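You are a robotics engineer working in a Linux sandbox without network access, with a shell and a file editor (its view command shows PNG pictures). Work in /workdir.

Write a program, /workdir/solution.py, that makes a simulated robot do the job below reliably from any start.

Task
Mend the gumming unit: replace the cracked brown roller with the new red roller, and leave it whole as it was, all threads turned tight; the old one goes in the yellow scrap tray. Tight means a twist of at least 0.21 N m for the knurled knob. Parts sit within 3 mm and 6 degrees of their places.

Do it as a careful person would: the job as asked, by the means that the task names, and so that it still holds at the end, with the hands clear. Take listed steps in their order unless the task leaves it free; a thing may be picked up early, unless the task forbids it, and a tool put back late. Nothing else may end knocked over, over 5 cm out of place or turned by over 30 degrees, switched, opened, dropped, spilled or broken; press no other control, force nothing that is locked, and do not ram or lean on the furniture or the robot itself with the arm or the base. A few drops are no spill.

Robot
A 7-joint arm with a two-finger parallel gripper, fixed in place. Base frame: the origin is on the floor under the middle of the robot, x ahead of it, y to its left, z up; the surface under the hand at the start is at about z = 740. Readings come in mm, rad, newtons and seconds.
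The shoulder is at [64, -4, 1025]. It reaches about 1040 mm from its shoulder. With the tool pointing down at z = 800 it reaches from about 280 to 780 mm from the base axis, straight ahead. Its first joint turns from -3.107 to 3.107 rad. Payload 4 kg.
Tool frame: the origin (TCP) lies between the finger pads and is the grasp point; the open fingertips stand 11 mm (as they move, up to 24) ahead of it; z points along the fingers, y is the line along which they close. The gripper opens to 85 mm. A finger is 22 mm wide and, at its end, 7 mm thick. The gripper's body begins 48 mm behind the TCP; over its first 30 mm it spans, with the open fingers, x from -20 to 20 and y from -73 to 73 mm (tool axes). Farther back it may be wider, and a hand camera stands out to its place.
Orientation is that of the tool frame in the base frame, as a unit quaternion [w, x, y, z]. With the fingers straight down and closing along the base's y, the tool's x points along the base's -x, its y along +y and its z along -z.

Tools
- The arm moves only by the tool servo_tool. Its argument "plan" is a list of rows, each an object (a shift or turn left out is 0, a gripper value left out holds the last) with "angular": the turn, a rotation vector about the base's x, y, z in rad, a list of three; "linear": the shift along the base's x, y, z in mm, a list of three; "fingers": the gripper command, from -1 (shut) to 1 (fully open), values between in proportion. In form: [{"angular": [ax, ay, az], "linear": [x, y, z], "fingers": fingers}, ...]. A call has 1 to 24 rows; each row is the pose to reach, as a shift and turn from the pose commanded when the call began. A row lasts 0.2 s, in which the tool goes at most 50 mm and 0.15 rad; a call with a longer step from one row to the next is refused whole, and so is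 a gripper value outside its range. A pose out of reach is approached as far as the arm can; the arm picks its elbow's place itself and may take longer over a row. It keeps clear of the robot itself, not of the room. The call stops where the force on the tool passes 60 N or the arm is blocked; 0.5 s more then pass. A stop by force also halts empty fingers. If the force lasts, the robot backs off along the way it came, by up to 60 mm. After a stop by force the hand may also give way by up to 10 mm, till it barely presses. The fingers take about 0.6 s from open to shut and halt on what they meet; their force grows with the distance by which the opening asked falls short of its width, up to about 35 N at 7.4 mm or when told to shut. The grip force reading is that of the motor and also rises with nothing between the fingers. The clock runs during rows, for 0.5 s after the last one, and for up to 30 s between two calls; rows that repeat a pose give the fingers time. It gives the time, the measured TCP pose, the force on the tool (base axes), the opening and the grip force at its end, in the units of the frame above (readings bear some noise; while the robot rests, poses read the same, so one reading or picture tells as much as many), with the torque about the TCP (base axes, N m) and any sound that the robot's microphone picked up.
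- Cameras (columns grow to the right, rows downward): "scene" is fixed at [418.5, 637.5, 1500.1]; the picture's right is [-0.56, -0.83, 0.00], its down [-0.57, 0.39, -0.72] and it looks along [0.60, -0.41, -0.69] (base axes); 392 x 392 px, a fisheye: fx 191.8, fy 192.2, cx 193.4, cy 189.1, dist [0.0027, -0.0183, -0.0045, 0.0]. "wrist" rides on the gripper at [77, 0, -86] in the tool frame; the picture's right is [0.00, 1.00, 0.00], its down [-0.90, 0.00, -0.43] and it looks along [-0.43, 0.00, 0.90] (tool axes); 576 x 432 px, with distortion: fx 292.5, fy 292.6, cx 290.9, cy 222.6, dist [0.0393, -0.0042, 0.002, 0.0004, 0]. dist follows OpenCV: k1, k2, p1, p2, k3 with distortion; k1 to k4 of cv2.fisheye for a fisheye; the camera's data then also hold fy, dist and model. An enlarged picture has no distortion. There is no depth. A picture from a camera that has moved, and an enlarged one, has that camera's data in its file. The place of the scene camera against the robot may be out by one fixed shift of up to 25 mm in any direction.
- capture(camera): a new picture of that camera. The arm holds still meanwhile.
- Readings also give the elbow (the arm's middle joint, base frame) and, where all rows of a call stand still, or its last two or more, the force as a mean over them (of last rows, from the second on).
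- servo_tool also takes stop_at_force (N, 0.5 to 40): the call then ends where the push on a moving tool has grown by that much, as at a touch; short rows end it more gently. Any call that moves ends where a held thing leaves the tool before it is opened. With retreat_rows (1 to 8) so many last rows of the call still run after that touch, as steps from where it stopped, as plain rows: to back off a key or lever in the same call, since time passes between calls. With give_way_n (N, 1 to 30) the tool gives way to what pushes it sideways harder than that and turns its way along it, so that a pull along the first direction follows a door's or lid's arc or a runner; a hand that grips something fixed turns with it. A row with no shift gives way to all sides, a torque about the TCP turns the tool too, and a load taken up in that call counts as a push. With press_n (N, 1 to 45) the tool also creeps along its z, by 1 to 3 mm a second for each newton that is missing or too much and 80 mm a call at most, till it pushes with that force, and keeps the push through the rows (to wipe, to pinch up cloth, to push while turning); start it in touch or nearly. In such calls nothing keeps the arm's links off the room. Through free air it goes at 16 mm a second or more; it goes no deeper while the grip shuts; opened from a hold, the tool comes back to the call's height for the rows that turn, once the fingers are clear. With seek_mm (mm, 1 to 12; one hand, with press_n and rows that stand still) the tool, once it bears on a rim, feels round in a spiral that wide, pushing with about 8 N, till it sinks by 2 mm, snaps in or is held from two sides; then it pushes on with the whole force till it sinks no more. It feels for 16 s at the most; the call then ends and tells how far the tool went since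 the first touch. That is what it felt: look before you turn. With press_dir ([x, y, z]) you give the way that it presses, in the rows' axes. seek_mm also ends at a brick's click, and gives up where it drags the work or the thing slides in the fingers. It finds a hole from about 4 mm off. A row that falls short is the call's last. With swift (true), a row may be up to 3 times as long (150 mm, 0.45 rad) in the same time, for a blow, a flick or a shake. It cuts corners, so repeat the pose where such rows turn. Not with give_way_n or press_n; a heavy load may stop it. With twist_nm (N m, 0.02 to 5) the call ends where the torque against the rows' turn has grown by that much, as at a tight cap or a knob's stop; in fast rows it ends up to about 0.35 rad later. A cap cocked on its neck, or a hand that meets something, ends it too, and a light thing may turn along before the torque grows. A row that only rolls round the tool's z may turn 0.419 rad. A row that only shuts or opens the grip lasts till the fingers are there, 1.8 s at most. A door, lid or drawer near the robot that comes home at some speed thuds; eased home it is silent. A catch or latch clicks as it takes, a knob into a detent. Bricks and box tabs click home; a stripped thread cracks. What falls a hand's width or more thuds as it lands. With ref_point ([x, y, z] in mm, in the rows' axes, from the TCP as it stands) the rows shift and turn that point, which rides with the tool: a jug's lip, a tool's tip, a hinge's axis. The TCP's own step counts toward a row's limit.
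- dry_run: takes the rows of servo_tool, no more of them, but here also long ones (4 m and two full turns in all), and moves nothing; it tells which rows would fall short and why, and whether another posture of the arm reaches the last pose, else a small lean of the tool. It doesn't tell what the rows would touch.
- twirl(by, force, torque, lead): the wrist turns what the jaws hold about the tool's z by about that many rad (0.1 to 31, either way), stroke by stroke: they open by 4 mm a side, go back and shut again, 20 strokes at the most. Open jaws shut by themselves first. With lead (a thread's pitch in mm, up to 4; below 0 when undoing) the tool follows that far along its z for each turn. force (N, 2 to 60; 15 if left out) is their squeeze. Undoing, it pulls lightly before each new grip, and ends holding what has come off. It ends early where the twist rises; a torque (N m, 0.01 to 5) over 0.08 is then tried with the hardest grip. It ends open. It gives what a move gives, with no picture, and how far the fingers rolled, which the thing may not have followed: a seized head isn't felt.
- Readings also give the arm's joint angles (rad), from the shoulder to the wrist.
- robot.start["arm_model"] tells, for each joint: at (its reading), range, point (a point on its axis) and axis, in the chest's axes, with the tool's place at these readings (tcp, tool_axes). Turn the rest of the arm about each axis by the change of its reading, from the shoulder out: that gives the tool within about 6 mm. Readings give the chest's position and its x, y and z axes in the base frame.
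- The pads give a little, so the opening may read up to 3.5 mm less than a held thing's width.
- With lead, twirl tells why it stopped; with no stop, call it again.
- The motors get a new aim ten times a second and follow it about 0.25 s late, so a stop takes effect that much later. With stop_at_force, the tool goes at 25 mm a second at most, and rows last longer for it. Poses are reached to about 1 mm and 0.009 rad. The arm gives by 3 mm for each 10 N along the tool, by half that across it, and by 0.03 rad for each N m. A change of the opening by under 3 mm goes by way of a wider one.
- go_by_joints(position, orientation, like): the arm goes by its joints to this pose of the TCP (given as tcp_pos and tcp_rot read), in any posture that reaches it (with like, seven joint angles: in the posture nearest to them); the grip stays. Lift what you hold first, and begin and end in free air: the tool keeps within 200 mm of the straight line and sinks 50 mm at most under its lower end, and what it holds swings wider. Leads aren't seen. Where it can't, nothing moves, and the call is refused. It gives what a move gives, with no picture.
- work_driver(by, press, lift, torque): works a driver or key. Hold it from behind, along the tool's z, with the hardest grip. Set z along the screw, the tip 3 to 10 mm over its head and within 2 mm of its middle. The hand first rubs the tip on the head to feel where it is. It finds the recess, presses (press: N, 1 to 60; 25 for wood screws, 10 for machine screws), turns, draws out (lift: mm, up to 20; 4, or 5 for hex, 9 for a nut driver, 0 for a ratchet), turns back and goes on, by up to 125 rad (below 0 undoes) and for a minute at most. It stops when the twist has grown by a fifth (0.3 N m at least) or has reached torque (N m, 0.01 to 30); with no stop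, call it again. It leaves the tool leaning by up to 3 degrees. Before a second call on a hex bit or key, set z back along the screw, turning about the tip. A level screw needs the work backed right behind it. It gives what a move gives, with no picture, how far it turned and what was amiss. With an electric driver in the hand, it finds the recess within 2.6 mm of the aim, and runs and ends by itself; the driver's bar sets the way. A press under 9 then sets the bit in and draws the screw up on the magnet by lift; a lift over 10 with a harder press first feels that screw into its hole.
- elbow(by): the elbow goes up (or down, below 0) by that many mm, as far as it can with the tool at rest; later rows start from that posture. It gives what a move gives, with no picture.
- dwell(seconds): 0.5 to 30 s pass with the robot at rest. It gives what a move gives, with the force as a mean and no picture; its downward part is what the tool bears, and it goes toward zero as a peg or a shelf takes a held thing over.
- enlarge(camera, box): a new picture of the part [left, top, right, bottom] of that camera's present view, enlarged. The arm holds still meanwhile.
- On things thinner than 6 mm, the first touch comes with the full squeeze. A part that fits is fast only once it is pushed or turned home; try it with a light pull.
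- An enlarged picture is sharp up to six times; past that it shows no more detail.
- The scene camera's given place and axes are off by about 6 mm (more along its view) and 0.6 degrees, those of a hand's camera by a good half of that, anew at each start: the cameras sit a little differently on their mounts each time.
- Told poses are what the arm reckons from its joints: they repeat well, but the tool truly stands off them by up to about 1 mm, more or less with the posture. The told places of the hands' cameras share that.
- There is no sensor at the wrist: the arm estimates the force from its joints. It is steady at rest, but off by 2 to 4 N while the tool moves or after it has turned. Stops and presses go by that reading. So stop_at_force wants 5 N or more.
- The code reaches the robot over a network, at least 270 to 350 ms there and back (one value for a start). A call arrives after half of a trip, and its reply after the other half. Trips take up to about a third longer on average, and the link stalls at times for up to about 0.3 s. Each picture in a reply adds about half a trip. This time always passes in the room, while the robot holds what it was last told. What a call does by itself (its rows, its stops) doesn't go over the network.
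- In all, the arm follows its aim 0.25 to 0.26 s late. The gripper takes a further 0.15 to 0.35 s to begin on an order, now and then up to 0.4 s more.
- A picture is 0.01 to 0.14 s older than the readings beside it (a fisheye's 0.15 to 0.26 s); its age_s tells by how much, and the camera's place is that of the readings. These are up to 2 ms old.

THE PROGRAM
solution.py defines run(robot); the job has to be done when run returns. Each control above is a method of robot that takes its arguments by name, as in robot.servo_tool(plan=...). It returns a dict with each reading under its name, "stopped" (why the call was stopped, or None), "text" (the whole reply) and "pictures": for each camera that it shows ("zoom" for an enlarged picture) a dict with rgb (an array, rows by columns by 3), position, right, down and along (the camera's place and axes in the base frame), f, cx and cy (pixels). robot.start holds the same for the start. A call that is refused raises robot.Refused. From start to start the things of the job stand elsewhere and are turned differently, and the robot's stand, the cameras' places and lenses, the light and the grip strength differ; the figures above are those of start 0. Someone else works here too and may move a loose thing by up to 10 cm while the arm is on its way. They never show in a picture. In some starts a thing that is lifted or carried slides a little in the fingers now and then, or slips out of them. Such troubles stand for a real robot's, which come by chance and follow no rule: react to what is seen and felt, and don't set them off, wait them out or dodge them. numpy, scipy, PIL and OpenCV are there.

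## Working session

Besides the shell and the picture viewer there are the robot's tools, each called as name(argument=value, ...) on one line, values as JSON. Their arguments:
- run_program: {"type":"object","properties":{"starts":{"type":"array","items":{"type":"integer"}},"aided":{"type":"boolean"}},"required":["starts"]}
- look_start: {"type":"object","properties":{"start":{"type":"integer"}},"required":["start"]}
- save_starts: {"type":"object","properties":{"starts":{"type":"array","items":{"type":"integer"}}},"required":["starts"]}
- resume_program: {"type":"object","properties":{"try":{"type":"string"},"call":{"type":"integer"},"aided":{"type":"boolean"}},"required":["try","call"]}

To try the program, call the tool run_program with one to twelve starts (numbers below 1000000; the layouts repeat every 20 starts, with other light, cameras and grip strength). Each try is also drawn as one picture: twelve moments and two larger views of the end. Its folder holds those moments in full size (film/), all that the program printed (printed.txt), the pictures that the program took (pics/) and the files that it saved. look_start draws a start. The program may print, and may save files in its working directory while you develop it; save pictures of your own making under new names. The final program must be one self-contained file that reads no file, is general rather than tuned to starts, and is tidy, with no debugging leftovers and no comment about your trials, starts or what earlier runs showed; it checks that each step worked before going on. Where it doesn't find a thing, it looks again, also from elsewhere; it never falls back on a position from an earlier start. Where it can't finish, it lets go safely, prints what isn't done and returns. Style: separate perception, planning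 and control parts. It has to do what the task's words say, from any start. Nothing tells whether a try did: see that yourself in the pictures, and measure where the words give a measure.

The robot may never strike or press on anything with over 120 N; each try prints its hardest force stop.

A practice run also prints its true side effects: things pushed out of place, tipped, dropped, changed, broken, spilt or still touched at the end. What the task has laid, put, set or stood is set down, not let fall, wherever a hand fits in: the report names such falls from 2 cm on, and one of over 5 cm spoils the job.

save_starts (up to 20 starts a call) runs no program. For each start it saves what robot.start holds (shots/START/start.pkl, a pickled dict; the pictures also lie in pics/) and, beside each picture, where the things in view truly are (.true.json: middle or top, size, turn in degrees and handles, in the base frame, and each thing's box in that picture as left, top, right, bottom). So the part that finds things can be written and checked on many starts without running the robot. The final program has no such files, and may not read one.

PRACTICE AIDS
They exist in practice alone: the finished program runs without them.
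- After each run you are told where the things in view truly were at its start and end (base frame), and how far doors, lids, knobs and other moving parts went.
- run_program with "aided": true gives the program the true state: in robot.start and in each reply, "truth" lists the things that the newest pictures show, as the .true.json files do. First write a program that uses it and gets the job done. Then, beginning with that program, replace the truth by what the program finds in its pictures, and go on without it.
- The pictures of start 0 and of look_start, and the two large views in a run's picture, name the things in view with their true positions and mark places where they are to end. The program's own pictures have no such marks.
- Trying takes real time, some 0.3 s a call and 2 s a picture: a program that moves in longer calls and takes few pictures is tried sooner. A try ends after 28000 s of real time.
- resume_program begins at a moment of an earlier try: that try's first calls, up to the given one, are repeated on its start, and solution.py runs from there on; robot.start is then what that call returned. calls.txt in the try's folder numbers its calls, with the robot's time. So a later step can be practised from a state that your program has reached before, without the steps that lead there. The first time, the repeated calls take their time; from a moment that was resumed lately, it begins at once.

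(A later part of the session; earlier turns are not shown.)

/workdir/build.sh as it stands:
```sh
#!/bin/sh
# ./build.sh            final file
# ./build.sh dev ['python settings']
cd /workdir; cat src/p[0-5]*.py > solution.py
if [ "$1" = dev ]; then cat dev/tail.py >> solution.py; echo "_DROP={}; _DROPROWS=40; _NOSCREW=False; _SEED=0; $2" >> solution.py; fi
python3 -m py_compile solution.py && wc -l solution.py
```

```bash
cd /workdir && cat src/p3_planning.py src/p4_control.py
```

```text
# ======================================================================================
# Planning: reach, viewpoints, grasps and free places on the bench
# ======================================================================================

SHOULDER = np.array([60.0, 0.0, 1025.0])
REACH = (275.0, 708.0)          # of the wrist from the shoulder
ROLL_STEP = 16.0                # how far a fingertip can roll a roller in one go
CRUISE = 165.0                  # TCP over the bench: whatever it holds passes over the unit


def azimuth_of(point):
    return np.arctan2(point[1] - SHOULDER[1], point[0] - SHOULDER[0])


def wrist_of(tool):
    return tool((0, 0, -WRIST_BACK))


def outward(pose):
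    """Of the two directions along the pose's x, the one that points away from the robot."""
    azimuth = azimuth_of(pose.p)
    return azimuth + wrap(2 * (pose.yaw - azimuth)) / 2


def strain(tool):
    """How awkward a tool pose is for the arm, there and at cruising height above it; infinite out of reach."""
    spans = [np.linalg.norm(wrist_of(pose) - SHOULDER) for pose in (tool, tool.at_height(BENCH_Z + CRUISE))]
    twist = abs(wrap(heading_of(tool.R) - azimuth_of(wrist_of(tool))))
    margin = min(min(spans) - REACH[0], REACH[1] - max(spans))
    return np.inf if margin < 0 or twist > 2.6 else (twist / 2) ** 2 + 2 * max(0, 1 - margin / 40)


def viewpoint(target, distance, heading, pitch, above_axis=0.25):
    """The tool pose that shows the target from a distance, above the picture's middle and so clear of the fingers."""
    R = stance(heading, pitch)
    sight = CAMERA_MOUNT((0, -distance * np.sin(above_axis), distance * np.cos(above_axis)))
    tool = Pose(np.asarray(target) - R @ sight, R)
    arm = wrist_of(tool) - SHOULDER
    out = np.hypot(*arm[:2])
    allowed = np.clip(out, REACH[0], np.sqrt((REACH[1] - 15) ** 2 - arm[2] ** 2))
    return tool.shifted(np.r_[arm[:2] * (allowed / out - 1), 0])


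def sweep_view(azimuth):
    return Pose(SHOULDER + (470 * np.cos(azimuth), 470 * np.sin(azimuth), 135), stance(azimuth, 0.4))


def survey_view(frame):
    return viewpoint(Pose.level(frame.p, outward(frame))((-50, 0, 0)), 520, outward(frame), 0.3, 0.12)


def lookouts(centre, azimuth):
    """Wide views: of the bench round the centre, if there is one, and then of all the bench within reach."""
    if centre is not None:
        around = Pose.level((*centre[:2], BENCH_Z), azimuth_of(centre))
        for shift, distance in (((0, 0), 400), ((-70, 0), 520), ((0, 200), 450), ((0, -200), 450)):
            yield viewpoint(around((*shift, 0)), distance, around.yaw, 0.3, 0.15)
    for angle in np.array([0, 0.65, 1.3, -0.65, -1.3]) * (1 if azimuth > 0 else -1):
        yield sweep_view(angle)


def calibration_views(frame):
    """Tool poses that show the unit from three sides and each of its ends from near by, with the span to be shown."""
    ahead = outward(frame)
    views = [((0, 0, 80), 300, -1.57, 0.0), ((0, -CHEEK_Y, 90), 180, 0, 0.3), ((0, 0, 80), 280, 0, 0.0),
             ((0, CHEEK_Y, 90), 180, 0, 0.0), ((0, 0, 80), 300, 1.57, 0.3)]
    return [(viewpoint(frame(target), distance, ahead + heading, pitch), frame(target), 200 if distance > 200 else 65)
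            for target, distance, heading, pitch in views]


def inspection_views(point):
    """Tool poses that show a point slantwise from the left and from the right."""
    return [viewpoint(point, 400 - 0.6 * (point[2] - BENCH_Z), azimuth_of(point) + side * 1.1, 0.0, 0.05) for side in SIDES]


def in_work_area(frame, point):
    """Whether a point is on the unit's side of the robot, and not far behind the unit or out of reach."""
    ahead = Pose.level(frame.p, outward(frame))
    depth = ahead.local(point)[0]
    return ahead.local(SHOULDER)[0] + 180 < depth < 190 and np.linalg.norm((point - SHOULDER)[:2]) < 850


def hand_clears(tool, opening, obstacles, margin):
    body = Body(hand(opening), tool)
    wire = body.wire()
    near = [obstacle for obstacle in obstacles if np.linalg.norm(obstacle.pose.p - tool.p) < 450]
    return all(min(obstacle.distance(wire).min(), body.distance(obstacle.wire()).min()) >= margin for obstacle in near)


def low_points(grasp, tool):
    """Those points of the open hand that come near the bench, in the axes of the thing that it takes there."""
    points = Body(hand(grasp.opening), tool).wire()[::5]
    return points[points[:, 2] < 42]


def choose_grasp(scene, part, grasps, target=None):
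    """The grasp that suits where the part is, and the target if there is one; or None. It keeps the part's way round."""
    source = scene.pose_of(part)

    def cost(grasp):
        arrivals = (strain(target.turned(yaw) @ grasp.after) + (yaw != 0) for yaw in part.kind.turns) if target else [0]
        return strain(source @ grasp.pose) + min(arrivals) + grasp.cost + 5 * part.missed.count(grasp)

    def has_room(grasp):
        if part.place:
            return grasp in part.kind.plain_grasps
        return hand_clears(source @ grasp.pose, grasp.opening, scene.others(part), 2)

    return next((grasp for grasp in sorted(grasps, key=cost) if cost(grasp) < np.inf and has_room(grasp)), None)


def choose_tip(scene, part, room_at):
    """A grasp for tipping a fallen part where it lies, or None."""
    body = part.kind.at(part.pose)

    def has_room(grasp):
        points = part.pose(low_points(grasp, grasp.pose))
        return grasp not in part.missed and strain(part.pose @ grasp.pose) < 1.5 \
            and (room_at(points[body.distance(points) > 25]) > 0).all()

    return choose_grasp(scene, part, [grasp for grasp in part.kind.tips if has_room(grasp)]) if scene.lies_free(part) else None


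def choose_roll(scene, part, room_at):
    """For a roller that lies beside something: the shut hand's pose on top of it, and the way to roll it; or None."""
    pose, obstacles = part.pose.levelled(), scene.others(part)
    top = pose.p + UP * (ROLLER_RADIUS + fingertip(0))
    tool = min((Pose(top, stance(pose.yaw + heading)) for heading in ACROSS), key=strain)
    if pose.p[2] > scene.bench + ROLLER_RADIUS + 4 or strain(tool) == np.inf or not hand_clears(tool, 0, obstacles, 2):
        return None
    options = []
    for side in SIDES:
        way = side * pose.R[:, 1]
        room = room_at(pose([(x, side * 65, 0) for x in range(-100, 101, 25)]))
        outline = part.kind.at(pose.shifted(2 * ROLL_STEP * way)).wire()
        if (room > 0).mean() > 0.7 and all(body.distance(outline).min() > 5 for body in obstacles):
            options.append((room.mean(), way))
    return (tool, max(options, key=lambda option: option[0])[1]) if options else None


def choose_pull(scene, part, room_at):
    """For a roller that is hemmed in: a grasp near its end, and the shift that brings its middle there; or None."""
    obstacles = scene.others(part)
    for grasp in sorted(END_GRASPS, key=lambda g: g.cost + strain(part.pose @ g.pose) + 5 * part.missed.count(g)):
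        way = part.pose.levelled().R[:, 0] * np.sign(grasp.pose.p[0])
        shift = way * (abs(grasp.pose.p[0]) + 30)
        tools = [part.pose.shifted(shift * share) @ grasp.pose for share in (0, 0.5, 1)]
        track = part.pose.p + 130 * way + np.outer(np.linspace(0.2, 1, 9), shift - 19 * way)
        if (room_at(track) > 0).all() and all(strain(tool) < np.inf for tool in tools) \
                and all(hand_clears(tool, grasp.opening, obstacles, 2) for tool in tools):
            return grasp, shift
    return None


def choose_turn(kind, target, grip):
    """The turn about the vertical with which a held part is best set at the target."""
    return min(kind.turns, key=lambda yaw: strain(target.turned(yaw) @ grip.inverse()) + (yaw != 0))


def choose_spot(scene, part, room_at, grasps):
    """A place on the bare bench where one of the grasps can set the part down and its next step can begin, or None."""
    kind = grasps[0].tips_to or part.kind
    ahead = Pose.level(scene.frame.pose.p, outward(scene.frame.pose))
    wish = part.spot.p if part.spot else ahead((-150, 1.4 * ahead.local(scene.frame.pose(part.seat.p))[1], 0))
    taken = scene.others(part) + [other.kind.at(other.spot) for other in scene.parts if other.spot and other is not part]
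    grid = ahead([(u, v, kind.rest) for u in range(-240, 30, 10) for v in range(-420, 421, 10)])
    uses = [[(tool, grasp.opening, low_points(grasp, tool)) for grasp, tool in choices]
            for choices in ([(g, g.after) for g in grasps], [(g, g.pose) for g in kind.tips or kind.plain_grasps])]

    def usable(pose, tool, opening, low):
        return strain(pose @ tool) < 1.5 and room_at(pose(low)).min() > 6 and hand_clears(pose @ tool, opening, taken, 12)

    options = []
    square = (scene.frame.pose @ part.seat).yaw
    for cost, yaw in ((0, 0), (40, np.pi / 2), (40, -np.pi / 2), (60, np.pi)):
        pose = Pose.level((0, 0, 0), square + yaw)
        outline = kind.at(pose).wire()[::3]
        for point in grid[room_at(grid[:, None] + outline).min(axis=1) > 28]:
            options.append((np.linalg.norm(point - wish) + cost, pose.shifted(point), outline + point))
    for _, pose, outline in sorted(options, key=lambda option: option[0]):
        if all(body.distance(outline).min() > 32 for body in taken) \
                and all(any(usable(pose, *use) for use in choices) for choices in uses):
            return pose
    return None


# ======================================================================================
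# Control: moving the arm and pointing its camera
# ======================================================================================

STILL = np.zeros(3)


class Trouble(Exception):
    """A step did not work."""


class OutOfReach(Trouble):
    """The arm met nothing, but could not get to a pose."""


class NotFound(Trouble):
    """A search of the whole bench has come to nothing."""


class Arm:
    """Absolute moves on top of the robot's relative ones."""

    def __init__(self, robot):
        self.robot, self.reading = robot, robot.start
        self.aim, self.aim_samples = self.pose, 1
        self.load = 0.0     # the opening at which it holds a part, or 0

    @property
    def pose(self):
        w, x, y, z = self.reading["tcp_rot"]
        return Pose(self.reading["tcp_pos"], Rotation.from_quat([x, y, z, w]).as_matrix())

    @property
    def opening(self):
        return self.reading["gripper_width"]

    @property
    def wrist_joint(self):
        return self.reading["joint angles"][6]

    @property
    def is_wound_up(self):
        """Whether the upper arm has turned so far about itself that the first joint may come to its end."""
        return abs(self.reading["joint angles"][2]) > 1.7

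    def forget_aim(self):
        self.aim, self.aim_samples = self.pose, 1

    def servo(self, steps, **options):
        """Runs steps of (shift, turn, opening or None) from the present aim; tells whether they ran to the end."""
        plan = [{"linear": [float(v) for v in shift], "angular": [float(v) for v in angle]} for shift, angle, _ in steps]
        for row, (_, _, opening) in zip(plan, steps):
            if opening is not None:
                row["fingers"] = float(np.clip(opening / 42.5 - 1, -1, 1))
        self.reading = self.robot.servo_tool(plan=plan, **options)
        shift, angle, _ = steps[-1]
        goal = Pose(self.aim.p + shift, turn(angle) @ self.aim.R)
        stopped = self.reading["stopped"]
        arrived = not stopped and np.linalg.norm(goal.p - self.pose.p) < 5 and \
            np.linalg.norm(turn_vector(goal.R @ self.pose.R.T)) < 0.05
        if arrived:
            self.aim = goal
        elif stopped and "row's line" in stopped and np.linalg.norm(shift) > 0 and np.linalg.norm(angle) < 0.02:
            line = shift / np.linalg.norm(shift)
            self.aim = self.aim.shifted(line * ((self.pose.p - self.aim.p) @ line))
        else:
            self.forget_aim()
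        if self.load and (self.opening < self.load - 6 or "left the tool" in (stopped or "")):
            self.load = 0.0
            raise Trouble("it slipped out of the fingers")
        return arrived

    def move(self, goal, step=45.0, opening=None, settle=0, **options):
        """A straight move, turning the way round that the wrist allows; tells whether it arrived."""
        start = self.aim
        free = azimuth_of(wrist_of(goal)) - azimuth_of(wrist_of(start)) - self.wrist_joint
        swing = free + wrap(heading_of(goal.R) - heading_of(start.R) - free)
        lean = turn_vector(turn(-UP * swing) @ goal.R @ start.R.T)
        turning = abs(swing) + np.linalg.norm(lean)
        count = int(np.ceil(max(np.linalg.norm(goal.p - start.p) / step, turning / 0.14, 1)))
        path = [Pose(start.p + t * (goal.p - start.p), turn(UP * swing * t) @ turn(lean * t) @ start.R)
                for t in np.linspace(0, 1, count + 1)[1:]] + [goal] * settle
        rows = 20 if turning > 2.8 else 24
        for first in range(0, len(path), rows):
            steps = [(pose.p - self.aim.p, turn_vector(pose.R @ self.aim.R.T), opening)
                     for pose in path[first:first + rows]]
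            if not self.servo(steps, **options):
                return False
        return True

    def fly(self, goal, opening=None, step=45.0, settle=2):
        """A move through free air. There the readings also tell where the aim really is."""
        for rest in (settle, 2):
            if self.move(goal, step, opening, rest):
                break
            if self.reading["stopped"]:
                raise Trouble(f"the arm was stopped: {self.reading['stopped']}")
        else:
            raise OutOfReach(f"the arm does not reach {goal.p.round()}")
        if settle:
            self.aim_samples += 1
            gain = 1 / min(self.aim_samples, 3)
            self.aim = Pose(self.aim.p + gain * (self.pose.p - self.aim.p),
                            turn(gain * turn_vector(self.pose.R @ self.aim.R.T)) @ self.aim.R)

    def rise(self):
        if self.aim.p[2] < BENCH_Z + CRUISE - 4:
            self.fly(self.aim.at_height(BENCH_Z + CRUISE), step=30, settle=0)

    def travel(self, goal, opening=None):
        """Up to cruising height, across or round the robot's body, and down to the goal."""
        self.rise()
        swing = azimuth_of(goal.p) - azimuth_of(self.aim.p)
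        if abs(swing) > 1.3:
            self.fly(Pose.level(SHOULDER, swing / 2) @ self.aim.shifted(-SHOULDER), opening, settle=0)
        if goal.p[2] < BENCH_Z + CRUISE - 4:
            self.fly(goal.at_height(BENCH_Z + CRUISE), opening, settle=0)
        self.fly(goal, opening)

    def feel(self, goal, force, step, near=0.0):
        """A slow move that ends at a touch; gives the distance left. A touch farther off than near is tried again."""
        left = np.inf
        for _ in range(6):
            if self.move(goal, step, stop_at_force=force):
                return 0.0
            before, left = left, float(np.linalg.norm(goal.p - self.pose.p))
            if left < near or before - left < 1.0:
                break
        return left

    def grip(self, opening):
        self.load = 0.0
        self.servo([(STILL, STILL, opening)] * 2)

    def roll(self, angle, **options):
        """Turns the upright tool about its axis, anticlockwise from above; tells whether it went all the way."""
        angles = np.linspace(0, angle, int(abs(angle) / 0.41) + 2)[1:]
        return self.servo([(STILL, self.aim.R[:, 2] * -a, None) for a in angles], **options)

    def regrip(self, point, wrist_joint, opening):
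        """Opens, takes the TCP to the point, winds the wrist to that joint angle and shuts again."""
        self.load = 0.0
        shift, axis, angle = point - self.aim.p, -self.aim.R[:, 2], wrist_joint - self.wrist_joint
        turns = [axis * a for a in np.linspace(0, angle, int(abs(angle) / 0.41) + 2)]
        self.servo([(STILL, STILL, opening)] + [(shift, vector, opening) for vector in turns + turns[-1:]]
                   + [(shift, turns[-1], 0)] * 2)

    def twirl(self, angle, torque):
        """Tightens what is between the fingers; gives how far they rolled and whether they met that torque."""
        self.load = 0.0
        self.reading = self.robot.twirl(by=angle, force=30, torque=torque, lead=THREAD_PITCH)
        self.forget_aim()
        return abs(float(self.reading["fingers rolled"])), "torque asked" in (self.reading["stopped"] or "")

    def unwind(self, goal):
        """Goes to the goal with the elbow up and the wrist in the middle of its range."""
        x, y, z, w = (float(v) for v in Rotation.from_matrix(goal.R).as_quat())
        like = [float(azimuth_of(goal.p)), 0.3, 0.0, 1.5, 0.0, 1.2, 0.0]
        for _ in range(2):
            try:
                self.reading = self.robot.go_by_joints(position=goal.p.tolist(), orientation=[w, x, y, z], like=like)
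                return self.forget_aim()
            except self.robot.Refused:
                self.fly(goal)


class Eyes:
    """Points the wrist camera, and keeps the scene up to date with what it shows."""

    def __init__(self, arm, scene):
        self.arm, self.scene = arm, scene
        lens = arm.robot.start["pictures"]["wrist"]
        self.focal, self.centre = lens["f"], np.array([lens["cx"], lens["cy"]])
        self.told_mount, self.mount_error = arm.pose.inverse() @ camera_pose(lens), Pose()
        self.just_found = None      # the thing whose place has been searched out last

    def shoot(self, points=None, margin=0.0):
        """A picture, enlarged to what it shows of the points and a margin round them."""
        low, high = np.zeros(2), PICTURE_SIZE
        if points is not None:
            local = (self.arm.pose @ self.told_mount @ self.mount_error).local(points)
            depth = np.maximum(local[:, 2:], 30)
            pixels, rim = self.centre + self.focal * local[:, :2] / depth, self.focal * margin / depth
            low, high = (np.clip(v, 0, PICTURE_SIZE) for v in ((pixels - rim).min(0), (pixels + rim).max(0)))
            size = PICTURE_SIZE * np.clip(((high - low) / PICTURE_SIZE).max(), 0.22, 1)
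            low = np.clip((low + high - size) / 2, 0, PICTURE_SIZE - size)
            high = low + size
        box = [int(round(v)) for v in (*low, *high)]
        picture = self.arm.robot.enlarge(camera="wrist", box=box)["pictures"]["zoom"]
        told = camera_pose(picture)
        return View(picture, told @ self.mount_error, told @ self.told_mount.inverse(), self.arm.opening)

    def outline(self, thing, around=None, span=np.inf):
        """Points on the thing as it is thought to be, within a span of some point."""
        scene = self.scene
        pose = self.arm.pose @ scene.grip if thing is scene.held else scene.pose_of(thing)
        points = np.vstack([body.wire() for body in placed(scene.model(thing), pose)])
        return points if around is None else points[np.linalg.norm((points - around)[:, :2], axis=1) < span]

    def shoot_seat(self, part):
        """A picture of a part's seat, and of the part in the hand above it."""
        scene = self.scene
        points = self.outline(scene.frame, scene.frame.pose(part.seat.p), 200 if part.kind is ROLLER_KIND else 90)
        return self.shoot(np.vstack([points, self.outline(part)]) if scene.held else points, 8)

    def update(self, view, thing):
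        """Corrects the pose of a thing that is about where it is thought to be; tells whether it is."""
        scene = self.scene
        spread = (3, 2, 2, 0, 0, 0) if thing.place else thing.kind.doubt
        least = FAIR_SUPPORT if thing in (self.just_found, scene.tray) else GOOD_SUPPORT
        fit = measure([view], scene, thing, scene.pose_of(thing), spread, least=least)
        if fit and thing.place:
            thing.place = scene.frame.pose.inverse() @ fit.pose
        elif fit:
            thing.pose = fit.pose
        return bool(fit)

    def update_grip(self, view):
        self.scene.grip = measure_grip(view, self.scene) or self.scene.grip

    def follow(self, part):
        """Looks at a part from where the hand is, and for it if it is not there; tells whether it was there."""
        frame = self.scene.frame
        view = self.shoot_seat(part) if part.place else self.shoot(self.outline(part), 14)
        if part.place and not self.update(view, frame):
            self.search(frame)
        elif not self.update(view, part):
            self.search_part(part)
        else:
            return True
        return False

    def inspect(self, part, sighting):
        """Looks from two sides at what seemed to be the part; tells whether it is."""
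        views = []
        for tool in inspection_views(sighting.p):
            self.arm.travel(tool)
            views.append(self.shoot(part.kinds[0].at(sighting).wire(), 70 if part.kind is ROLLER_KIND else 22))
        found = identify(views, self.scene, part, sighting)
        if found:
            part.kind = found[0]
            self.scene.put(part, found[1])
        return bool(found)

    def look_out(self, thing, tool, refuted):
        """Looks for a thing from one place; tells whether it was found. Sightings refuted twice are passed over."""
        scene = self.scene
        self.arm.travel(tool, None if scene.held else 85)
        poses = sightings(self.shoot(), scene, thing)
        if poses and thing not in scene.parts:
            thing.pose = poses[0]
            return True
        poses = [pose for pose in poses if in_work_area(scene.frame.pose, pose.p)
                 and sum(np.linalg.norm(pose.p - point) < 15 for point in refuted) < 2]
        for pose in poses[:3]:
            refuted.append(pose.p)
            if self.inspect(thing, pose):
                return True
        return False

    def search(self, thing, first=None):
        """Looks for a thing from one place after another."""
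        arm, scene = self.arm, self.scene
        thing.pose, thing.place = scene.pose_of(thing), None
        known = thing.pose or scene.frame.pose
        tools = lookouts(known.p if known else None, azimuth_of(arm.aim.p))
        if arm.is_wound_up and not scene.held:
            arm.travel(sweep_view(azimuth_of(arm.aim.p)))
            arm.unwind(arm.aim)
        refuted = []
        for tool in [first, *tools] if first else tools:
            with suppress(OutOfReach):
                if self.look_out(thing, tool, refuted):
                    self.just_found = thing
                    return
        raise NotFound(f"the {thing.name} is nowhere to be seen")

    def search_part(self, part):
        """Looks for a part that has fallen or been moved, and first for the unit, which may have moved with it."""
        scene = self.scene
        part.pose, part.place, scene.lost = scene.pose_of(part), None, part
        self.search(scene.frame)
        self.search(part)
        scene.lost = None

    def calibrate(self):
        """Finds the camera's true place on the hand, and the unit's on the bench, from views all round the unit."""
        scene = self.scene
        views = []
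        for tool, target, span in calibration_views(scene.frame.pose):
            self.arm.travel(tool)
            views.append(self.shoot(self.outline(scene.frame, target, span), 14))
        model, pose, error = scene.model(scene.frame), scene.frame.pose.at_height(BENCH_Z), self.mount_error
        for share in (1, 0.3):
            fit = fit_edges(views, model, pose, share * np.array((9, 9, 0.8, 0, 0, 0.02)),
                            mount_spread=share * np.array((5, 5, 10, 0.012, 0.012, 0.012)))
            pose, error = fit.pose, error @ fit.mount_shift
            for view in views:
                view.camera = view.camera @ fit.mount_shift
        if fit.support < GOOD_SUPPORT:
            raise Trouble("the views of the unit do not agree")
        scene.frame.pose, scene.bench, self.mount_error = pose, pose.p[2], error

    def survey(self):
        """Looks over the unit and the bench before it; gives the map of the room there."""
        scene = self.scene
        self.arm.travel(survey_view(scene.frame.pose), None if scene.held else 85)
        view = self.shoot()
        if not measure([view], scene, scene.frame, scene.frame.pose, (3, 3, 3, 0, 0, 0.01), least=GOOD_SUPPORT):
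            self.search(scene.frame, survey_view(scene.frame.pose))
            self.arm.travel(survey_view(scene.frame.pose))
            view = self.shoot()
        return TopView(view, scene.bench, scene.screens(scene.frame, view) if scene.held else ()).room_map()
```

```bash
cd /workdir && cat src/p5_job.py; cat dev/tail.py
```

```text
# ======================================================================================
# Control: the job, step by step
# ======================================================================================

STROKE = 4.7                                    # rad per grip on a knob
TWISTS = (0.36, 0.36, 0.36, 0.3, 0.3, 0.3)      # N m, for each go at tightening: the wrist's estimate is rough
SEATED_GAP = 2.5                                # mm over its goal at which a part that bears counts as home
NUDGES = ((0, 0), (0, 0), (1, 0), (-1, 0), (0, 1), (0, -1))     # mm, for each try at a seat


class Job:
    def __init__(self, robot):
        self.arm, self.scene = Arm(robot), Scene()
        self.eyes = Eyes(self.arm, self.scene)

    # ---- picking up

    def home_in(self, part, grasp):
        """Brings the open hand just over the grasp, looking on the way; tells whether the part was where expected."""
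        arm, scene, cruise = self.arm, self.scene, BENCH_Z + CRUISE
        low = max((scene.pose_of(part) @ grasp.pose).p[2] + 44, self.eyes.outline(part)[:, 2].max() + 32)
        arm.travel((scene.pose_of(part) @ grasp.pose).at_height(max(low, cruise)), grasp.opening)
        if not self.eyes.follow(part):
            return False
        if low > cruise - 25:
            return True
        tool = scene.pose_of(part) @ grasp.pose
        arm.fly(tool.at_height(cruise), settle=0)
        arm.fly(tool.at_height(low))
        return self.eyes.follow(part)

    def close_on(self, part, grasp):
        """Goes down from just over the grasp and shuts the fingers; gives the part's pose in the tool's axes."""
        arm = self.arm
        tool = self.scene.pose_of(part) @ grasp.pose
        part.missed.append(grasp)
        arm.fly(tool.at_height(arm.aim.p[2]), settle=0)
        left = arm.feel(tool, force=7, step=5, near=3)
        if left > 4:
            raise Trouble("the fingers met something on the way down")
        if left:
            arm.move(arm.aim.raised(1.5))
        arm.grip(0)
        if not grasp.width - 4.5 < arm.opening < grasp.width + 2.5:
            raise Trouble(f"the fingers shut to {arm.opening} mm, not on the part")
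        part.missed.clear()
        return grasp.pose.raised(arm.aim.p[2] - tool.p[2]).inverse()

    def lift(self, part, grasp):
        """From just over the grasp: takes hold, undoes a knob from its stud, and lifts the part to cruising height."""
        arm, scene = self.arm, self.scene
        grip = self.close_on(part, grasp)
        if part.place and part.kind is KNOB_KIND:
            self.unscrew(part)
            grasp = KNOB_KIND.grasps[0]
            grip = Pose(grip.p, grasp.pose.R.T)
        start, source, place = arm.aim, scene.pose_of(part), part.place
        way_out = max(part.kind.entry - place.p[2], 0) + 6 if place else 8
        arm.load, scene.held, scene.grasp, scene.grip = arm.opening, part, grasp, grip
        part.pose, part.place = source, None
        if arm.feel(start.raised(way_out), force=12, step=4) > 1:
            arm.move(start, step=3)
            scene.held, part.place = None, place
            raise Trouble("it does not come free")
        scene.grip, part.kind = grip @ grasp.tilt, grasp.tips_to or part.kind
        arm.rise()
        if source.tilt > 0.1:
            high = BENCH_Z + CRUISE + ROLLER_HALF * np.sin(source.tilt)
            arm.fly(arm.aim.at_height(high), step=30, settle=0)
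            arm.fly((source.levelled() @ grip.inverse()).at_height(high), settle=0)

    def roll_clear(self, part, tool, way):
        """Rolls a roller over the bench under the shut fingertips."""
        arm = self.arm
        tool = tool.shifted(-way * ROLL_STEP / 2)
        arm.travel(tool.raised(15), 0)
        for _ in range(2):
            arm.fly(tool.raised(8), settle=0)
            if not arm.feel(tool.raised(-6), force=6, step=1.6, near=10):
                break
            arm.fly(arm.aim.raised(-2), settle=0)
            arm.feel(arm.aim.shifted(2 * ROLL_STEP * way), force=15, step=4)
            arm.fly(arm.aim.raised(10), settle=0)
            tool = tool.shifted(ROLL_STEP * way)

    def pull_clear(self, part, grasp, shift):
        """Draws a roller along its axis by one end."""
        if self.home_in(part, grasp):
            self.close_on(part, grasp)
            self.arm.feel(self.arm.aim.shifted(shift + 1.0 * UP), force=15, step=5)
            self.arm.grip(grasp.opening)

    def make_room(self, part):
        """Gets a roller out of a place too narrow for a grasp at its middle."""
        room = self.eyes.survey()
        for choose, clear in ((choose_roll, self.roll_clear), (choose_pull, self.pull_clear)):
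            plan = choose(self.scene, part, room)
            if plan:
                clear(part, *plan)
                part.missed.clear()
                return self.eyes.search_part(part)
        part.missed.clear()
        raise Trouble("there is no room for the hand")

    def set_right(self, part):
        """Tips a fallen part toward upright, or first takes it where there is room for that."""
        scene, room = self.scene, self.eyes.survey()
        grasp = choose_tip(scene, part, room) or choose_grasp(scene, part, part.kind.grasps)
        spot = grasp and choose_spot(scene, part, room, [grasp])
        if not spot:
            raise Trouble("there is no room to set it upright")
        if self.home_in(part, grasp):
            self.lift(part, grasp)
            self.set_down(part, None, spot)

    def take(self, part, target):
        """Picks a part up the right way up, with a grasp that suits the target."""
        for _ in range(8):
            grasp = part.upright and choose_grasp(self.scene, part, part.kind.grasps, target)
            if part.kind is ROLLER_KIND and (not grasp or len(part.missed) > 1):
                self.make_room(part)
            elif not grasp:
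                self.set_right(part)
            elif self.home_in(part, grasp):
                return self.lift(part, grasp)
        raise Trouble("it is never where it was seen")

    # ---- setting down

    def align(self, part, base, place):
        """Brings the held part over a place on the base (frame, tray, or None for the bench); gives the part's goal."""
        arm, scene, eyes = self.arm, self.scene, self.eyes

        def goal():
            return base.pose @ place if base else place

        for _ in range(5):
            hover = (goal() @ scene.grip.inverse()).at_height(BENCH_Z + CRUISE)
            arm.travel(hover)
            if base is scene.frame:
                view = eyes.shoot_seat(part)
            else:
                view = eyes.shoot(np.vstack([eyes.outline(thing) for thing in (part, base) if thing]), 12)
            eyes.update_grip(view)
            if base and not eyes.update(view, base):
                eyes.search(base)
                continue
            error = hover.inverse() @ (goal() @ scene.grip.inverse()).at_height(hover.p[2])
            if base is not scene.frame or np.linalg.norm(error.p) < 2.5 and np.linalg.norm(turn_vector(error.R)) < 0.04:
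                return goal()
        raise Trouble("it does not keep still")

    def lower(self, goal, clear, near):
        """Lowers the held part: freely to one height over the goal, then with care, and from the other height gently.

        Gives the height over the goal at which it bears.
        """
        arm = self.arm
        tool = goal @ self.scene.grip.inverse()
        arm.fly(tool.at_height(arm.aim.p[2]), settle=0)
        if arm.aim.p[2] > tool.p[2] + clear:
            arm.fly(tool.raised(clear), step=25)
        blocked = near < clear and arm.feel(tool.raised(near), force=8, step=5)
        for force in () if blocked else (5.5, 11):
            if not arm.feel(tool.raised(-9), force=force, step=1.6, near=np.inf):
                raise Trouble("there is nothing under it")
            if arm.pose.p[2] < tool.p[2] + SEATED_GAP:
                break
        return arm.pose.p[2] - tool.p[2]

    def let_go(self):
        arm, scene = self.arm, self.scene
        scene.held.pose, scene.held = (arm.pose @ scene.grip).levelled(), None
        arm.grip(scene.grasp.opening)

    def back_off(self):
        self.arm.fly(self.arm.aim.raised(20), step=10, settle=0)

    def set_down(self, part, base, place):
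        """Sets the held part on the bench or in the tray, and looks whether it stays."""
        goal = self.align(part, base, place)
        if self.lower(goal, clear=48, near=11) > 10:
            raise Trouble("something lies in its way")
        self.let_go()
        part.pose = part.pose.at_height(goal.p[2])
        self.back_off()
        self.arm.travel(self.arm.aim.at_height(BENCH_Z + CRUISE))
        self.eyes.follow(part)

    def insert(self, part):
        """Lowers the held part into its seat and lets go; a knob comes to rest on the start of its thread."""
        scene = self.scene
        place = part.seat.raised(THREAD_LENGTH if part.kind is KNOB_KIND else 0)
        turned = place.turned(choose_turn(part.kind, scene.frame.pose @ place, scene.grip))
        clear = part.kind.entry - place.p[2] + 4
        for nudge in NUDGES:
            goal = self.align(part, scene.frame, turned.shifted((*nudge, 0)))
            if scene.has_slid():
                raise Trouble("it has slid in the fingers")
            gap = self.lower(goal, clear, clear)
            if gap < SEATED_GAP:
                self.let_go()
                part.place = place
                return
            self.arm.feel(self.arm.aim.raised(clear - gap), force=12, step=4)
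        self.eyes.search(scene.frame)
        raise Trouble("it does not go into its seat")

    # ---- knobs

    def turn_knob(self, centre, strokes, direction):
        """Turns the knob under the TCP's place centre up (1) or down (-1); gives the TCP's place after that."""
        arm, grasp = self.arm, KNOB_KIND.grasps[0]
        for _ in range(strokes):
            arm.regrip(centre, -direction * STROKE / 2, grasp.opening)
            if not grasp.width - 4.5 < arm.opening < grasp.width + 2.5:
                raise Trouble("the knob is not between the fingers")
            if not arm.roll(direction * STROKE, **({"twist_nm": 0.45} if direction < 0 else {})):
                break
            centre = centre + UP * direction * THREAD_PITCH * STROKE / (2 * np.pi)
        return centre

    def unscrew(self, knob):
        """Undoes the gripped knob until a light pull lifts it."""
        arm = self.arm
        centre = arm.aim.p
        top = centre + UP * max(0, THREAD_LENGTH - (knob.place.p[2] - knob.seat.p[2]))
        strokes = int(np.ceil(((top - centre)[2] / THREAD_PITCH + 0.6) * 2 * np.pi / STROKE))
        for _ in range(4):
            centre = self.turn_knob(centre, strokes, 1)
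            if arm.feel(arm.aim.at_height(top[2] + 4), force=6, step=1.5) == 0:
                return
            centre, strokes = top - UP * 2, 3
        raise Trouble("it does not come off its thread")

    def screw_home(self, knob):
        """Runs the knob between the open fingers down its thread, and tightens it until it gives no more."""
        arm, grasp = self.arm, KNOB_KIND.grasps[0]
        centre = self.scene.frame.pose(knob.seat.p + grasp.pose.p)
        height = np.clip(knob.place.p[2] - knob.seat.p[2], 0, THREAD_LENGTH)
        arm.fly(Pose(centre + UP * height, stance(heading_of(arm.aim.R))), settle=0)
        centre = self.turn_knob(arm.aim.p, int((height / THREAD_PITCH - 0.5) * 2 * np.pi / STROKE), -1)
        arm.grip(grasp.opening)
        arm.roll(-arm.wrist_joint)
        arm.fly(Pose(centre, stance(heading_of(arm.aim.R))), settle=0)
        met_before = False
        for twist in TWISTS:
            rolled, met = arm.twirl(2 * np.pi, twist)
            if met and met_before and rolled < 1.0:
                knob.place = knob.seat
                return
            met_before = met
        raise Trouble("it does not come tight")

    # ---- steps

    def prepare(self):
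        arm, scene, eyes = self.arm, self.scene, self.eyes
        start = sweep_view(np.clip(azimuth_of(arm.aim.p), -1.3, 1.3))
        arm.fly(arm.aim.at_height(start.p[2]), opening=85, settle=0)
        arm.unwind(start)
        eyes.search(scene.frame, start)
        eyes.calibrate()
        for thing in (scene.tray, scene.new):
            eyes.search(thing, survey_view(scene.frame.pose))
        if not choose_grasp(scene, scene.new, ROLLER_KIND.grasps):
            self.make_room(scene.new)
        room = eyes.survey()
        for part in (scene.upper, *scene.keepers, *scene.knobs):
            part.spot = choose_spot(scene, part, room, part.kind.plain_grasps)

    def lay_down(self):
        """Sets whatever is in the hand on the bench."""
        scene = self.scene
        spot = choose_spot(scene, scene.held, self.eyes.survey(), [scene.grasp])
        if spot is None:
            raise Trouble("there is no room for it on the bench")
        self.set_down(scene.held, None, spot)

    def park(self, part):
        """Takes a part out of the unit and lays it on the bench."""
        scene = self.scene
        if scene.held:
            self.lay_down()
        if not part.upright and not scene.lies_free(part):
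            self.set_right(part)
        if not scene.lies_free(part):
            spot = choose_spot(scene, part, self.eyes.survey(), part.kind.plain_grasps)
            if spot is None:
                raise Trouble("there is no room for it on the bench")
            self.take(part, spot)
            self.set_down(part, None, spot.turned(choose_turn(part.kind, spot, scene.grip)))
        if not scene.lies_free(part):
            raise Trouble("it does not lie clear of the unit")
        part.spot = None

    def scrap(self):
        """Puts the old roller in the tray, unless it lies there."""
        scene, part = self.scene, self.scene.old
        place = Pose((0, 0, TRAY_FLOOR + ROLLER_RADIUS))
        self.eyes.search(scene.tray)
        if not scene.held and not part.place:
            self.eyes.search(part)
        if scene.held or not scene.in_tray(part):
            if not scene.held:
                self.take(part, scene.tray.pose @ place)
            self.set_down(part, scene.tray, place.turned(choose_turn(part.kind, scene.tray.pose @ place, scene.grip)))
        if not scene.in_tray(part):
            raise Trouble("it is not lying in the tray")

    def fit(self, part):
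        """Puts a part in its seat, screws it home if it is a knob, and checks that it sits there."""
        scene = self.scene
        on_thread = part.place and part.kind is KNOB_KIND and part.place.p[2] < part.seat.p[2] + THREAD_LENGTH + 2.5
        if on_thread:
            grasp = choose_grasp(scene, part, part.kind.grasps)
            if not self.home_in(part, grasp):
                raise Trouble("it has been moved")
            self.close_on(part, grasp)
            self.arm.grip(grasp.opening)
        elif not self.is_seated(part):
            if not scene.held:
                self.take(part, scene.frame.pose @ part.seat)
            self.insert(part)
        if part.kind is KNOB_KIND:
            self.screw_home(part)
        self.back_off()
        self.check_seated(part)

    def is_seated(self, part):
        limit = (2.5, 2.5, 1.5 if part.kind is KNOB_KIND else 2.5)
        return bool(part.place) and (np.abs(part.place.p - part.seat.p) < limit).all() and part.place.tilt < 0.08

    def check_seated(self, part):
        for _ in range(3):
            if part.place:
                tool = min((self.scene.pose_of(part) @ grasp.pose for grasp in part.kind.plain_grasps), key=strain)
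                self.arm.travel(tool.at_height(max(tool.p[2] + 44, BENCH_Z + CRUISE)))
                if self.eyes.follow(part):
                    break
        if not self.is_seated(part):
            raise Trouble("it does not sit in its place")

    def steps(self):
        scene = self.scene
        outer = (*scene.knobs, *scene.keepers, scene.upper)
        return [("find the unit, the red roller and the tray", self.prepare),
                *((f"take off the {part.name}", partial(self.park, part)) for part in outer),
                ("put the brown roller in the scrap tray", self.scrap),
                *((f"fit the {part.name}", partial(self.fit, part)) for part in (scene.new, *outer[::-1])),
                ("see that the brown roller is still in the scrap tray", self.scrap)]

    # ---- when a step goes wrong

    def get_clear(self):
        """Notes a part that has fallen, and gets the hand back into free air."""
        arm, scene = self.arm, self.scene
        if scene.held and not arm.load:
            scene.held.pose = (arm.pose @ scene.grip).levelled().at_height(scene.bench)
            scene.held, scene.lost = None, scene.held
        elif not scene.held:
            arm.grip(max(arm.opening + 12, 30))
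        arm.rise()

    def recover(self):
        scene = self.scene
        self.get_clear()
        if scene.lost:
            self.eyes.search_part(scene.lost)
        if scene.held and (scene.grasp.tips_to or not scene.held.upright or scene.has_slid()):
            self.lay_down()

    def attempt(self, name, step, tries=10):
        """Tries a step several times; tells whether it was done."""
        spent = 0
        while spent < tries:
            try:
                if spent:
                    self.recover()
                step()
                return True
            except (Trouble, self.arm.robot.Refused) as trouble:
                print(f"{name}: {trouble}")
                spent += 4 if isinstance(trouble, NotFound) else 1
        return False

    def withdraw(self):
        self.scene.lost = None
        self.get_clear()
        if self.scene.held:
            self.lay_down()
        self.arm.move(self.arm.aim.at_height(BENCH_Z + 300))


def run(robot):
    job = Job(robot)
    steps = job.steps()
    while steps and job.attempt(*steps[0]):
        steps.pop(0)
    job.attempt("withdraw", job.withdraw, tries=2)
    print("Not done: " + "; ".join(name for name, _ in steps) if steps else "The unit is mended.")


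# ---- development logging
import pickle as _pk, time as _tm, os as _os, traceback as _tb
np.set_printoptions(precision=2,suppress=True,linewidth=200)
_L=open('log.txt','w'); _V=[]; _T=[0.0]; _truth=[[]]; _J=[None]; _plan=[None]; _rng=[None]; _N=[0]; _S={}; _step=[0]
def _log(*a): _L.write('%6.1f '%_T[0]+' '.join(map(str,a))+'\n'); _L.flush()
def _ps(p): return '%s r%s'%(p.p.round(2),(turn_vector(p.R)*1000).round(0))
class _R:
    def __init__(s,r): s.r=r; s.start=r.start; s.Refused=r.Refused
    def __getattr__(s,n):
        def f(**k):
            j=_J[0]; drop=False; _N[0]+=1
            if n=='servo_tool' and j and j.arm.load and _plan[0] is not None:
                rows=len(k['plan'])
                if _plan[0]<rows:
                    drop=True; i=_plan[0]; _plan[0]=None; pl=[dict(r) for r in k['plan']]; pl=(pl+[dict(pl[-1]) for _ in range(4)])[:min(i+4,24)]
                    for r in pl[min(i,20):]: r['fingers']=float(min(1,(j.arm.load+8)/42.5-1))
                    k=dict(plan=pl); _log('INJECT drop of',j.scene.held.name,'row',i,'of',rows)
                else: _plan[0]-=rows
            try:
                o=getattr(s.r,n)(**k)
                if drop: _N[0]+=1; o=s.r.servo_tool(plan=[dict(fingers=-1)]*2); o['stopped']='the held thing left the tool'
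            except s.Refused as e: _log('REFUSED',n,e); raise
            if 'truth' in o: _truth[0]=o['truth']
            if 'time' in o:
                _T[0]=o['time']
                ex=[x for x in o['text'].split('\n') if x.split(':')[0] not in('time','tcp_pos','tcp_rot','force','moment','gripper_width','grasp_force','joint angles','elbow','chest position','chest axes',"joints allow a turn about the tool's z of") and 'mean force' not in x]
                last=k['plan'][-1] if 'plan' in k else {}
                _log('  >',n[:5],len(k.get('plan',[])),np.round(last.get('linear',[]),1),np.round(last.get('angular',[]),2),{a:b for a,b in k.items() if a in('stop_at_force','twist_nm')} or '','->',o['tcp_pos'],'F',o['force'],'Mz',o['moment'][2],'w',o['gripper_width'],'j3/7',o['joint angles'][2],o['joint angles'][6],[x.replace('the force on the tool changed by as much as was asked','TOUCH').split('; the commanded')[0][:150] for x in ex] or '')
            return o
        return f
_View0=View.__init__
def _vi(s,picture,camera,tool,opening):
    _View0(s,picture,camera,tool,opening); s.id=len(_V)
    _V.append(dict(jpg=cv2.imencode('.jpg',np.asarray(picture['rgb'])[...,::-1],[1,95])[1],f=s.focal,cx=s.centre[0],cy=s.centre[1],cam=(camera.p,camera.R),tool=(tool.p,tool.R),opening=opening,t=_T[0],fits=[],truth=_truth[0]))
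View.__init__=_vi
_fit0=fit_edges; _names={id(FRAME):'FRAME',id(ROLLER):'ROLLER',id(KEEPER):'KEEPER',id(KNOB):'KNOB',id(TRAY):'TRAY'}
def fit_edges(views,model,guess,spread,screens=(),mount_spread=(0,)*6):
    f=_fit0(views,model,guess,spread,screens,mount_spread); B=lambda bs:[(_names[id(b.solids)],b.pose.p,b.pose.R) for b in bs]
    for v in views[:2]: _V[v.id]['fits'].append(dict(model=B(model),guess=(guess.p,guess.R),spread=spread,screens=B(screens),pose=(f.pose.p,f.pose.R),support=f.support))
    _log('  fit v%d'%views[0].id,_names[id(model[0].solids)],'up%.0f'%(f.pose.R@model[0].pose.R)[2,2],'sup %.2f'%f.support,'at',f.pose.p,'yaw %.3f'%f.pose.yaw,'d',_ps(guess.inverse()@f.pose),('mount '+_ps(f.mount_shift)) if any(mount_spread) else '')
    return f
def _near(p,name):
    key={'knob':'knob','keeper':'keeper','roller':name}[name.split()[-1]]
    ts=[t for t in _truth[0] if key in t['name'] and 'centre' in t]
    t=min(ts,key=lambda t:np.linalg.norm(t['centre']-p),default=None)
    return t and (t['centre'],t['yaw'],t.get('tilt'))
def _wrap(cls,name):
    g=getattr(cls,name)
    def f(s,*a,**k):
        _log(name.upper(),*[x.name if isinstance(x,Thing) else x for x in a if isinstance(x,(Thing,str))])
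        if name=='attempt': _step[0]=a[0]
        if name in('attempt','recover'): _S[_N[0]]=_dump(s,name=='recover'); _log('STATE',_N[0])
        if name=='lift':
            _J[0]=s; _plan[0]=int(_rng[0].uniform(0,_DROPROWS)) if _rng[0].random()<_DROP.get(a[0].name.split()[-1],0)*(0.3 if len(a[0].__dict__.get('_dropped',[])) else 1) else None
            if _plan[0] is not None: a[0]._dropped=[1]
        if name=='screw_home' and _NOSCREW: s.arm.fly(s.arm.aim.raised(1)); a[0].seat=a[0].place; return
        try: o=g(s,*a,**k)
        except Trouble as e: _log('TROUBLE in',name,e); raise
        if name=='lower': _log('GAP %.2f'%o, s.scene.held.name)
        if name=='align': _log('GRIP',_ps((s.scene.grip@s.scene.grasp.after)),'aim-pose',_ps(s.arm.aim.inverse()@s.arm.pose))
        if name=='check_seated': _log('SEATED',a[0].name,a[0].place.p-a[0].seat.p)
        if name=='inspect': _log('INSPECTED',o,a[0].name,'kind',a[0].kinds.index(a[0].kind),'seat' if a[0].place else '',o and (a[0].pose.p,round(np.degrees(a[0].pose.yaw)),round(a[0].pose.tilt,2)),'true',_near(a[1].p,a[0].name),'v%d'%(len(_V)-2))
        return o
    setattr(cls,name,f)
for _n in ('attempt','take','lift','make_room','roll_clear','pull_clear','set_right','lay_down','align','lower','insert','unscrew','screw_home','check_seated','recover'): _wrap(Job,_n)
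for _n in ('search','inspect','calibrate','survey'): _wrap(Eyes,_n)
def _dump(j,rec):
    sc,e,P=j.scene,j.eyes,lambda p:p and (p.p,p.R)
    T=[sc.frame,sc.tray,*sc.parts]; I=lambda t:T.index(t) if t else None
    G=[g for k in sc.held.kinds for g in k.grasps+k.tips] if sc.held else []
    return dict(step=_step[0],rec=rec,things=[(t.kinds.index(t.kind),P(t.place),P(t.pose),P(t.spot),P(t.seat)) for t in T],bench=sc.bench,held=I(sc.held),lost=I(sc.lost),grip=P(sc.grip),grasp=G.index(sc.grasp) if G else None,
        eyes=(e.focal,e.centre,P(e.told_mount),P(e.mount_error)),aim=P(j.arm.aim),load=j.arm.load,reading={k:v for k,v in j.arm.reading.items() if k not in('pictures','truth','arm_model')})
def _resume(robot,d):
    j=Job.__new__(Job); robot.start=d['reading']; j.arm,j.scene=Arm(robot),Scene(); j.eyes=e=Eyes.__new__(Eyes); sc=j.scene; P=lambda p:p and Pose(*p)
    T=[sc.frame,sc.tray,*sc.parts]; I=lambda i:None if i is None else T[i]
    for t,(k,*ps) in zip(T,d['things']): t.kind=t.kinds[k]; t.place,t.pose,t.spot,t.seat=map(P,ps)
    sc.bench,sc.held,sc.lost,sc.grip=d['bench'],I(d['held']),I(d['lost']),P(d['grip'])
    if sc.held: sc.grasp=[g for k in sc.held.kinds for g in k.grasps+k.tips][d['grasp']]
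    e.arm,e.scene,e.just_found=j.arm,sc,None; e.focal,e.centre=d['eyes'][:2]; e.told_mount,e.mount_error=map(P,d['eyes'][2:]); j.arm.aim,j.arm.load=P(d['aim']),d['load']
    steps=j.steps(); steps=steps[[n for n,_ in steps].index(d['step']):][:_STEPS]
    if d["rec"]: _step[0]=d["step"]; j.attempt(d["step"],j.recover)
    while steps and j.attempt(*steps[0]): steps.pop(0)
    j.attempt('withdraw',j.withdraw,tries=2); print('left:',[n for n,_ in steps])
_run0=run; _RESUME=None; _STEPS=99
def run(robot):
    _rng[0]=np.random.default_rng(int(abs(sum(robot.start.get('tcp_pos',[0]))*10))+_SEED)
    try:
        if _RESUME:
            import base64; _N[0],d=_pk.loads(base64.b64decode(_RESUME)); _resume(_R(robot),d)
        else: _run0(_R(robot))
    except Exception: _log(_tb.format_exc()); raise
    finally: _pk.dump(_V,open('views.pkl','wb')); _pk.dump(_S,open('states.pkl','wb'))
```

```bash
cd /workdir && ls runs | tail -30; cat dev/t18.py | head -40; cat dev/t17.py; cat dev/res.py; d=$(ls -d runs/026* runs/027* 2>/dev/null); for x in $d; do echo $x; cat $x/printed.txt | cut -c1-400 | head -60; done
```

```text
019_start10
019_start13
019_start17
019_start3
019_start4
020_start0
021_start10
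021_start13
021_start2
021_start4
021_start5
021_start8
022_start2
023_start1
023_start11
023_start12
023_start14
023_start15
023_start6
023_start7
023_start9
024_start9
025_start20
025_start23
025_start31
025_start32
025_start35
025_start36
025_start38
025_start7
from lib import *
new={k:v for k,v in globals().items() if isinstance(v,Kind)}
g={}
for f in sorted(glob.glob('/workdir/dev/src_v2/p[0-1]*.py')): exec(open(f).read(),g)
for n,k in new.items():
    if k.grasps:
        print(n,len(k.grasps),'new',k.grasps[0].pose.p,k.grasps[0].opening,'old',g[n].grasps[0].pose.p if n in g else '')
for x in ROLLER_KIND.grasps[:15]+KEEPER_KIND.grasps[2:11]: print(x.pose.p,'after',x.after.p,'cost %.2f'%x.cost,'past %.1f'%(fingertip(x.width)-x.pose.local([x.pose.p[0]*0+ (4 if x.width==36 else 0),0,0 if x.width==36 else 7])[2]))
from vlib import *
r='025_start20'; V=views(r); sc=scene_at(r,260); part=thing(sc,'left knob'); v=V[-1]
tv=TopView(v,sc.bench); room=tv.room_map()
print(part.kinds.index(part.kind),part.pose.p,part.pose.yaw,sc.lies_free(part),[ (t.name,t.spot and t.spot.p) for t in sc.parts])
for g in part.kind.grasps:
    tool=part.pose@g.pose; body=Body(hand(g.opening),tool)
    print('grasp %.2f'%heading_of(tool.R),'%.2f %.2f'%(g.cost,strain(tool)),['%.1f'%min(o.distance(body.wire()).min(),body.distance(o.wire()).min()) for o in sc.others(part)])
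g=choose_grasp(sc,part,part.kind.grasps); print(g, g and choose_spot(sc,part,room,[g]))
i=[k for k,w in enumerate(V) if w.fits and w.fits[0]['name']=='KNOB'][-1]
save([v.raw,V[i].raw,V[i-1].raw],'o.png',3)
# usage: res.py RUN call ['settings']
import sys,pickle,base64,os
os.system('/workdir/build.sh dev "%s"'%(sys.argv[3] if len(sys.argv)>3 else ''))
n=int(sys.argv[2]); S=pickle.load(open('/workdir/runs/%s/states.pkl'%sys.argv[1],'rb'))
open('/workdir/solution.py','a').write('_RESUME=%r\n'%base64.b64encode(pickle.dumps((n,S[n])))); print(S[n]['step'],S[n]['rec'],S[n]['reading']['time'])
```

```bash
cd /workdir && ls -t runs | head -20; ls runs | sort | tail -5; grep -l "twirl" runs/*/log.txt | head -20; for x in $(ls -t runs | head -4); do echo == $x; ls runs/$x; cut -c1-500 runs/$x/printed.txt | head -30; done
```

```text
025_start31
025_start36
025_start35
025_start23
025_start38
025_start32
025_start7
025_start20
024_start9
023_start14
023_start15
023_start7
023_start1
023_start9
023_start6
023_start12
023_start11
022_start2
021_start10
021_start13
025_start32
025_start35
025_start36
025_start38
025_start7
runs/019_start0/log.txt
runs/019_start17/log.txt
runs/019_start3/log.txt
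runs/021_start10/log.txt
runs/021_start13/log.txt
runs/021_start2/log.txt
== 025_start31
calls.txt
film
film.png
log.txt
pics
printed.txt
solution.py
states.pkl
views.pkl
take off the right knob: it slipped out of the fingers
take off the right keeper: it slipped out of the fingers
take off the blue roller: it slipped out of the fingers
fit the red roller: it slipped out of the fingers
fit the red roller: it slipped out of the fingers
fit the left knob: it slipped out of the fingers
fit the left knob: the left knob is nowhere to be seen
fit the left knob: the left knob is nowhere to be seen
fit the left knob: the left knob is nowhere to be seen
Not done: fit the left knob; see that the brown roller is still in the scrap tray
== 025_start36
calls.txt
film
film.png
log.txt
pics
printed.txt
solution.py
states.pkl
views.pkl
take off the right knob: it slipped out of the fingers
take off the left keeper: it slipped out of the fingers
fit the red roller: it slipped out of the fingers
fit the left keeper: it slipped out of the fingers
fit the left keeper: it slipped out of the fingers
fit the right knob: it slipped out of the fingers
fit the left knob: it slipped out of the fingers
The unit is mended.
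== 025_start35
calls.txt
film
film.png
log.txt
pics
printed.txt
solution.py
states.pkl
views.pkl
take off the left knob: it slipped out of the fingers
take off the right knob: it slipped out of the fingers
take off the left keeper: it slipped out of the fingers
take off the right keeper: it slipped out of the fingers
take off the blue roller: it slipped out of the fingers
take off the blue roller: it slipped out of the fingers
fit the right keeper: it has slid in the fingers
fit the left keeper: it slipped out of the fingers
The unit is mended.
== 025_start23
calls.txt
film
film.png
log.txt
pics
printed.txt
solution.py
states.pkl
views.pkl
take off the left keeper: it slipped out of the fingers
take off the left keeper: it slipped out of the fingers
fit the red roller: it slipped out of the fingers
fit the blue roller: it slipped out of the fingers
fit the right keeper: it slipped out of the fingers
fit the right knob: it slipped out of the fingers
fit the right knob: it slipped out of the fingers
fit the right knob: the arm was stopped: stopped in row 1: the held thing left the tool; the commanded pose is now the measured one
The unit is mended.
```

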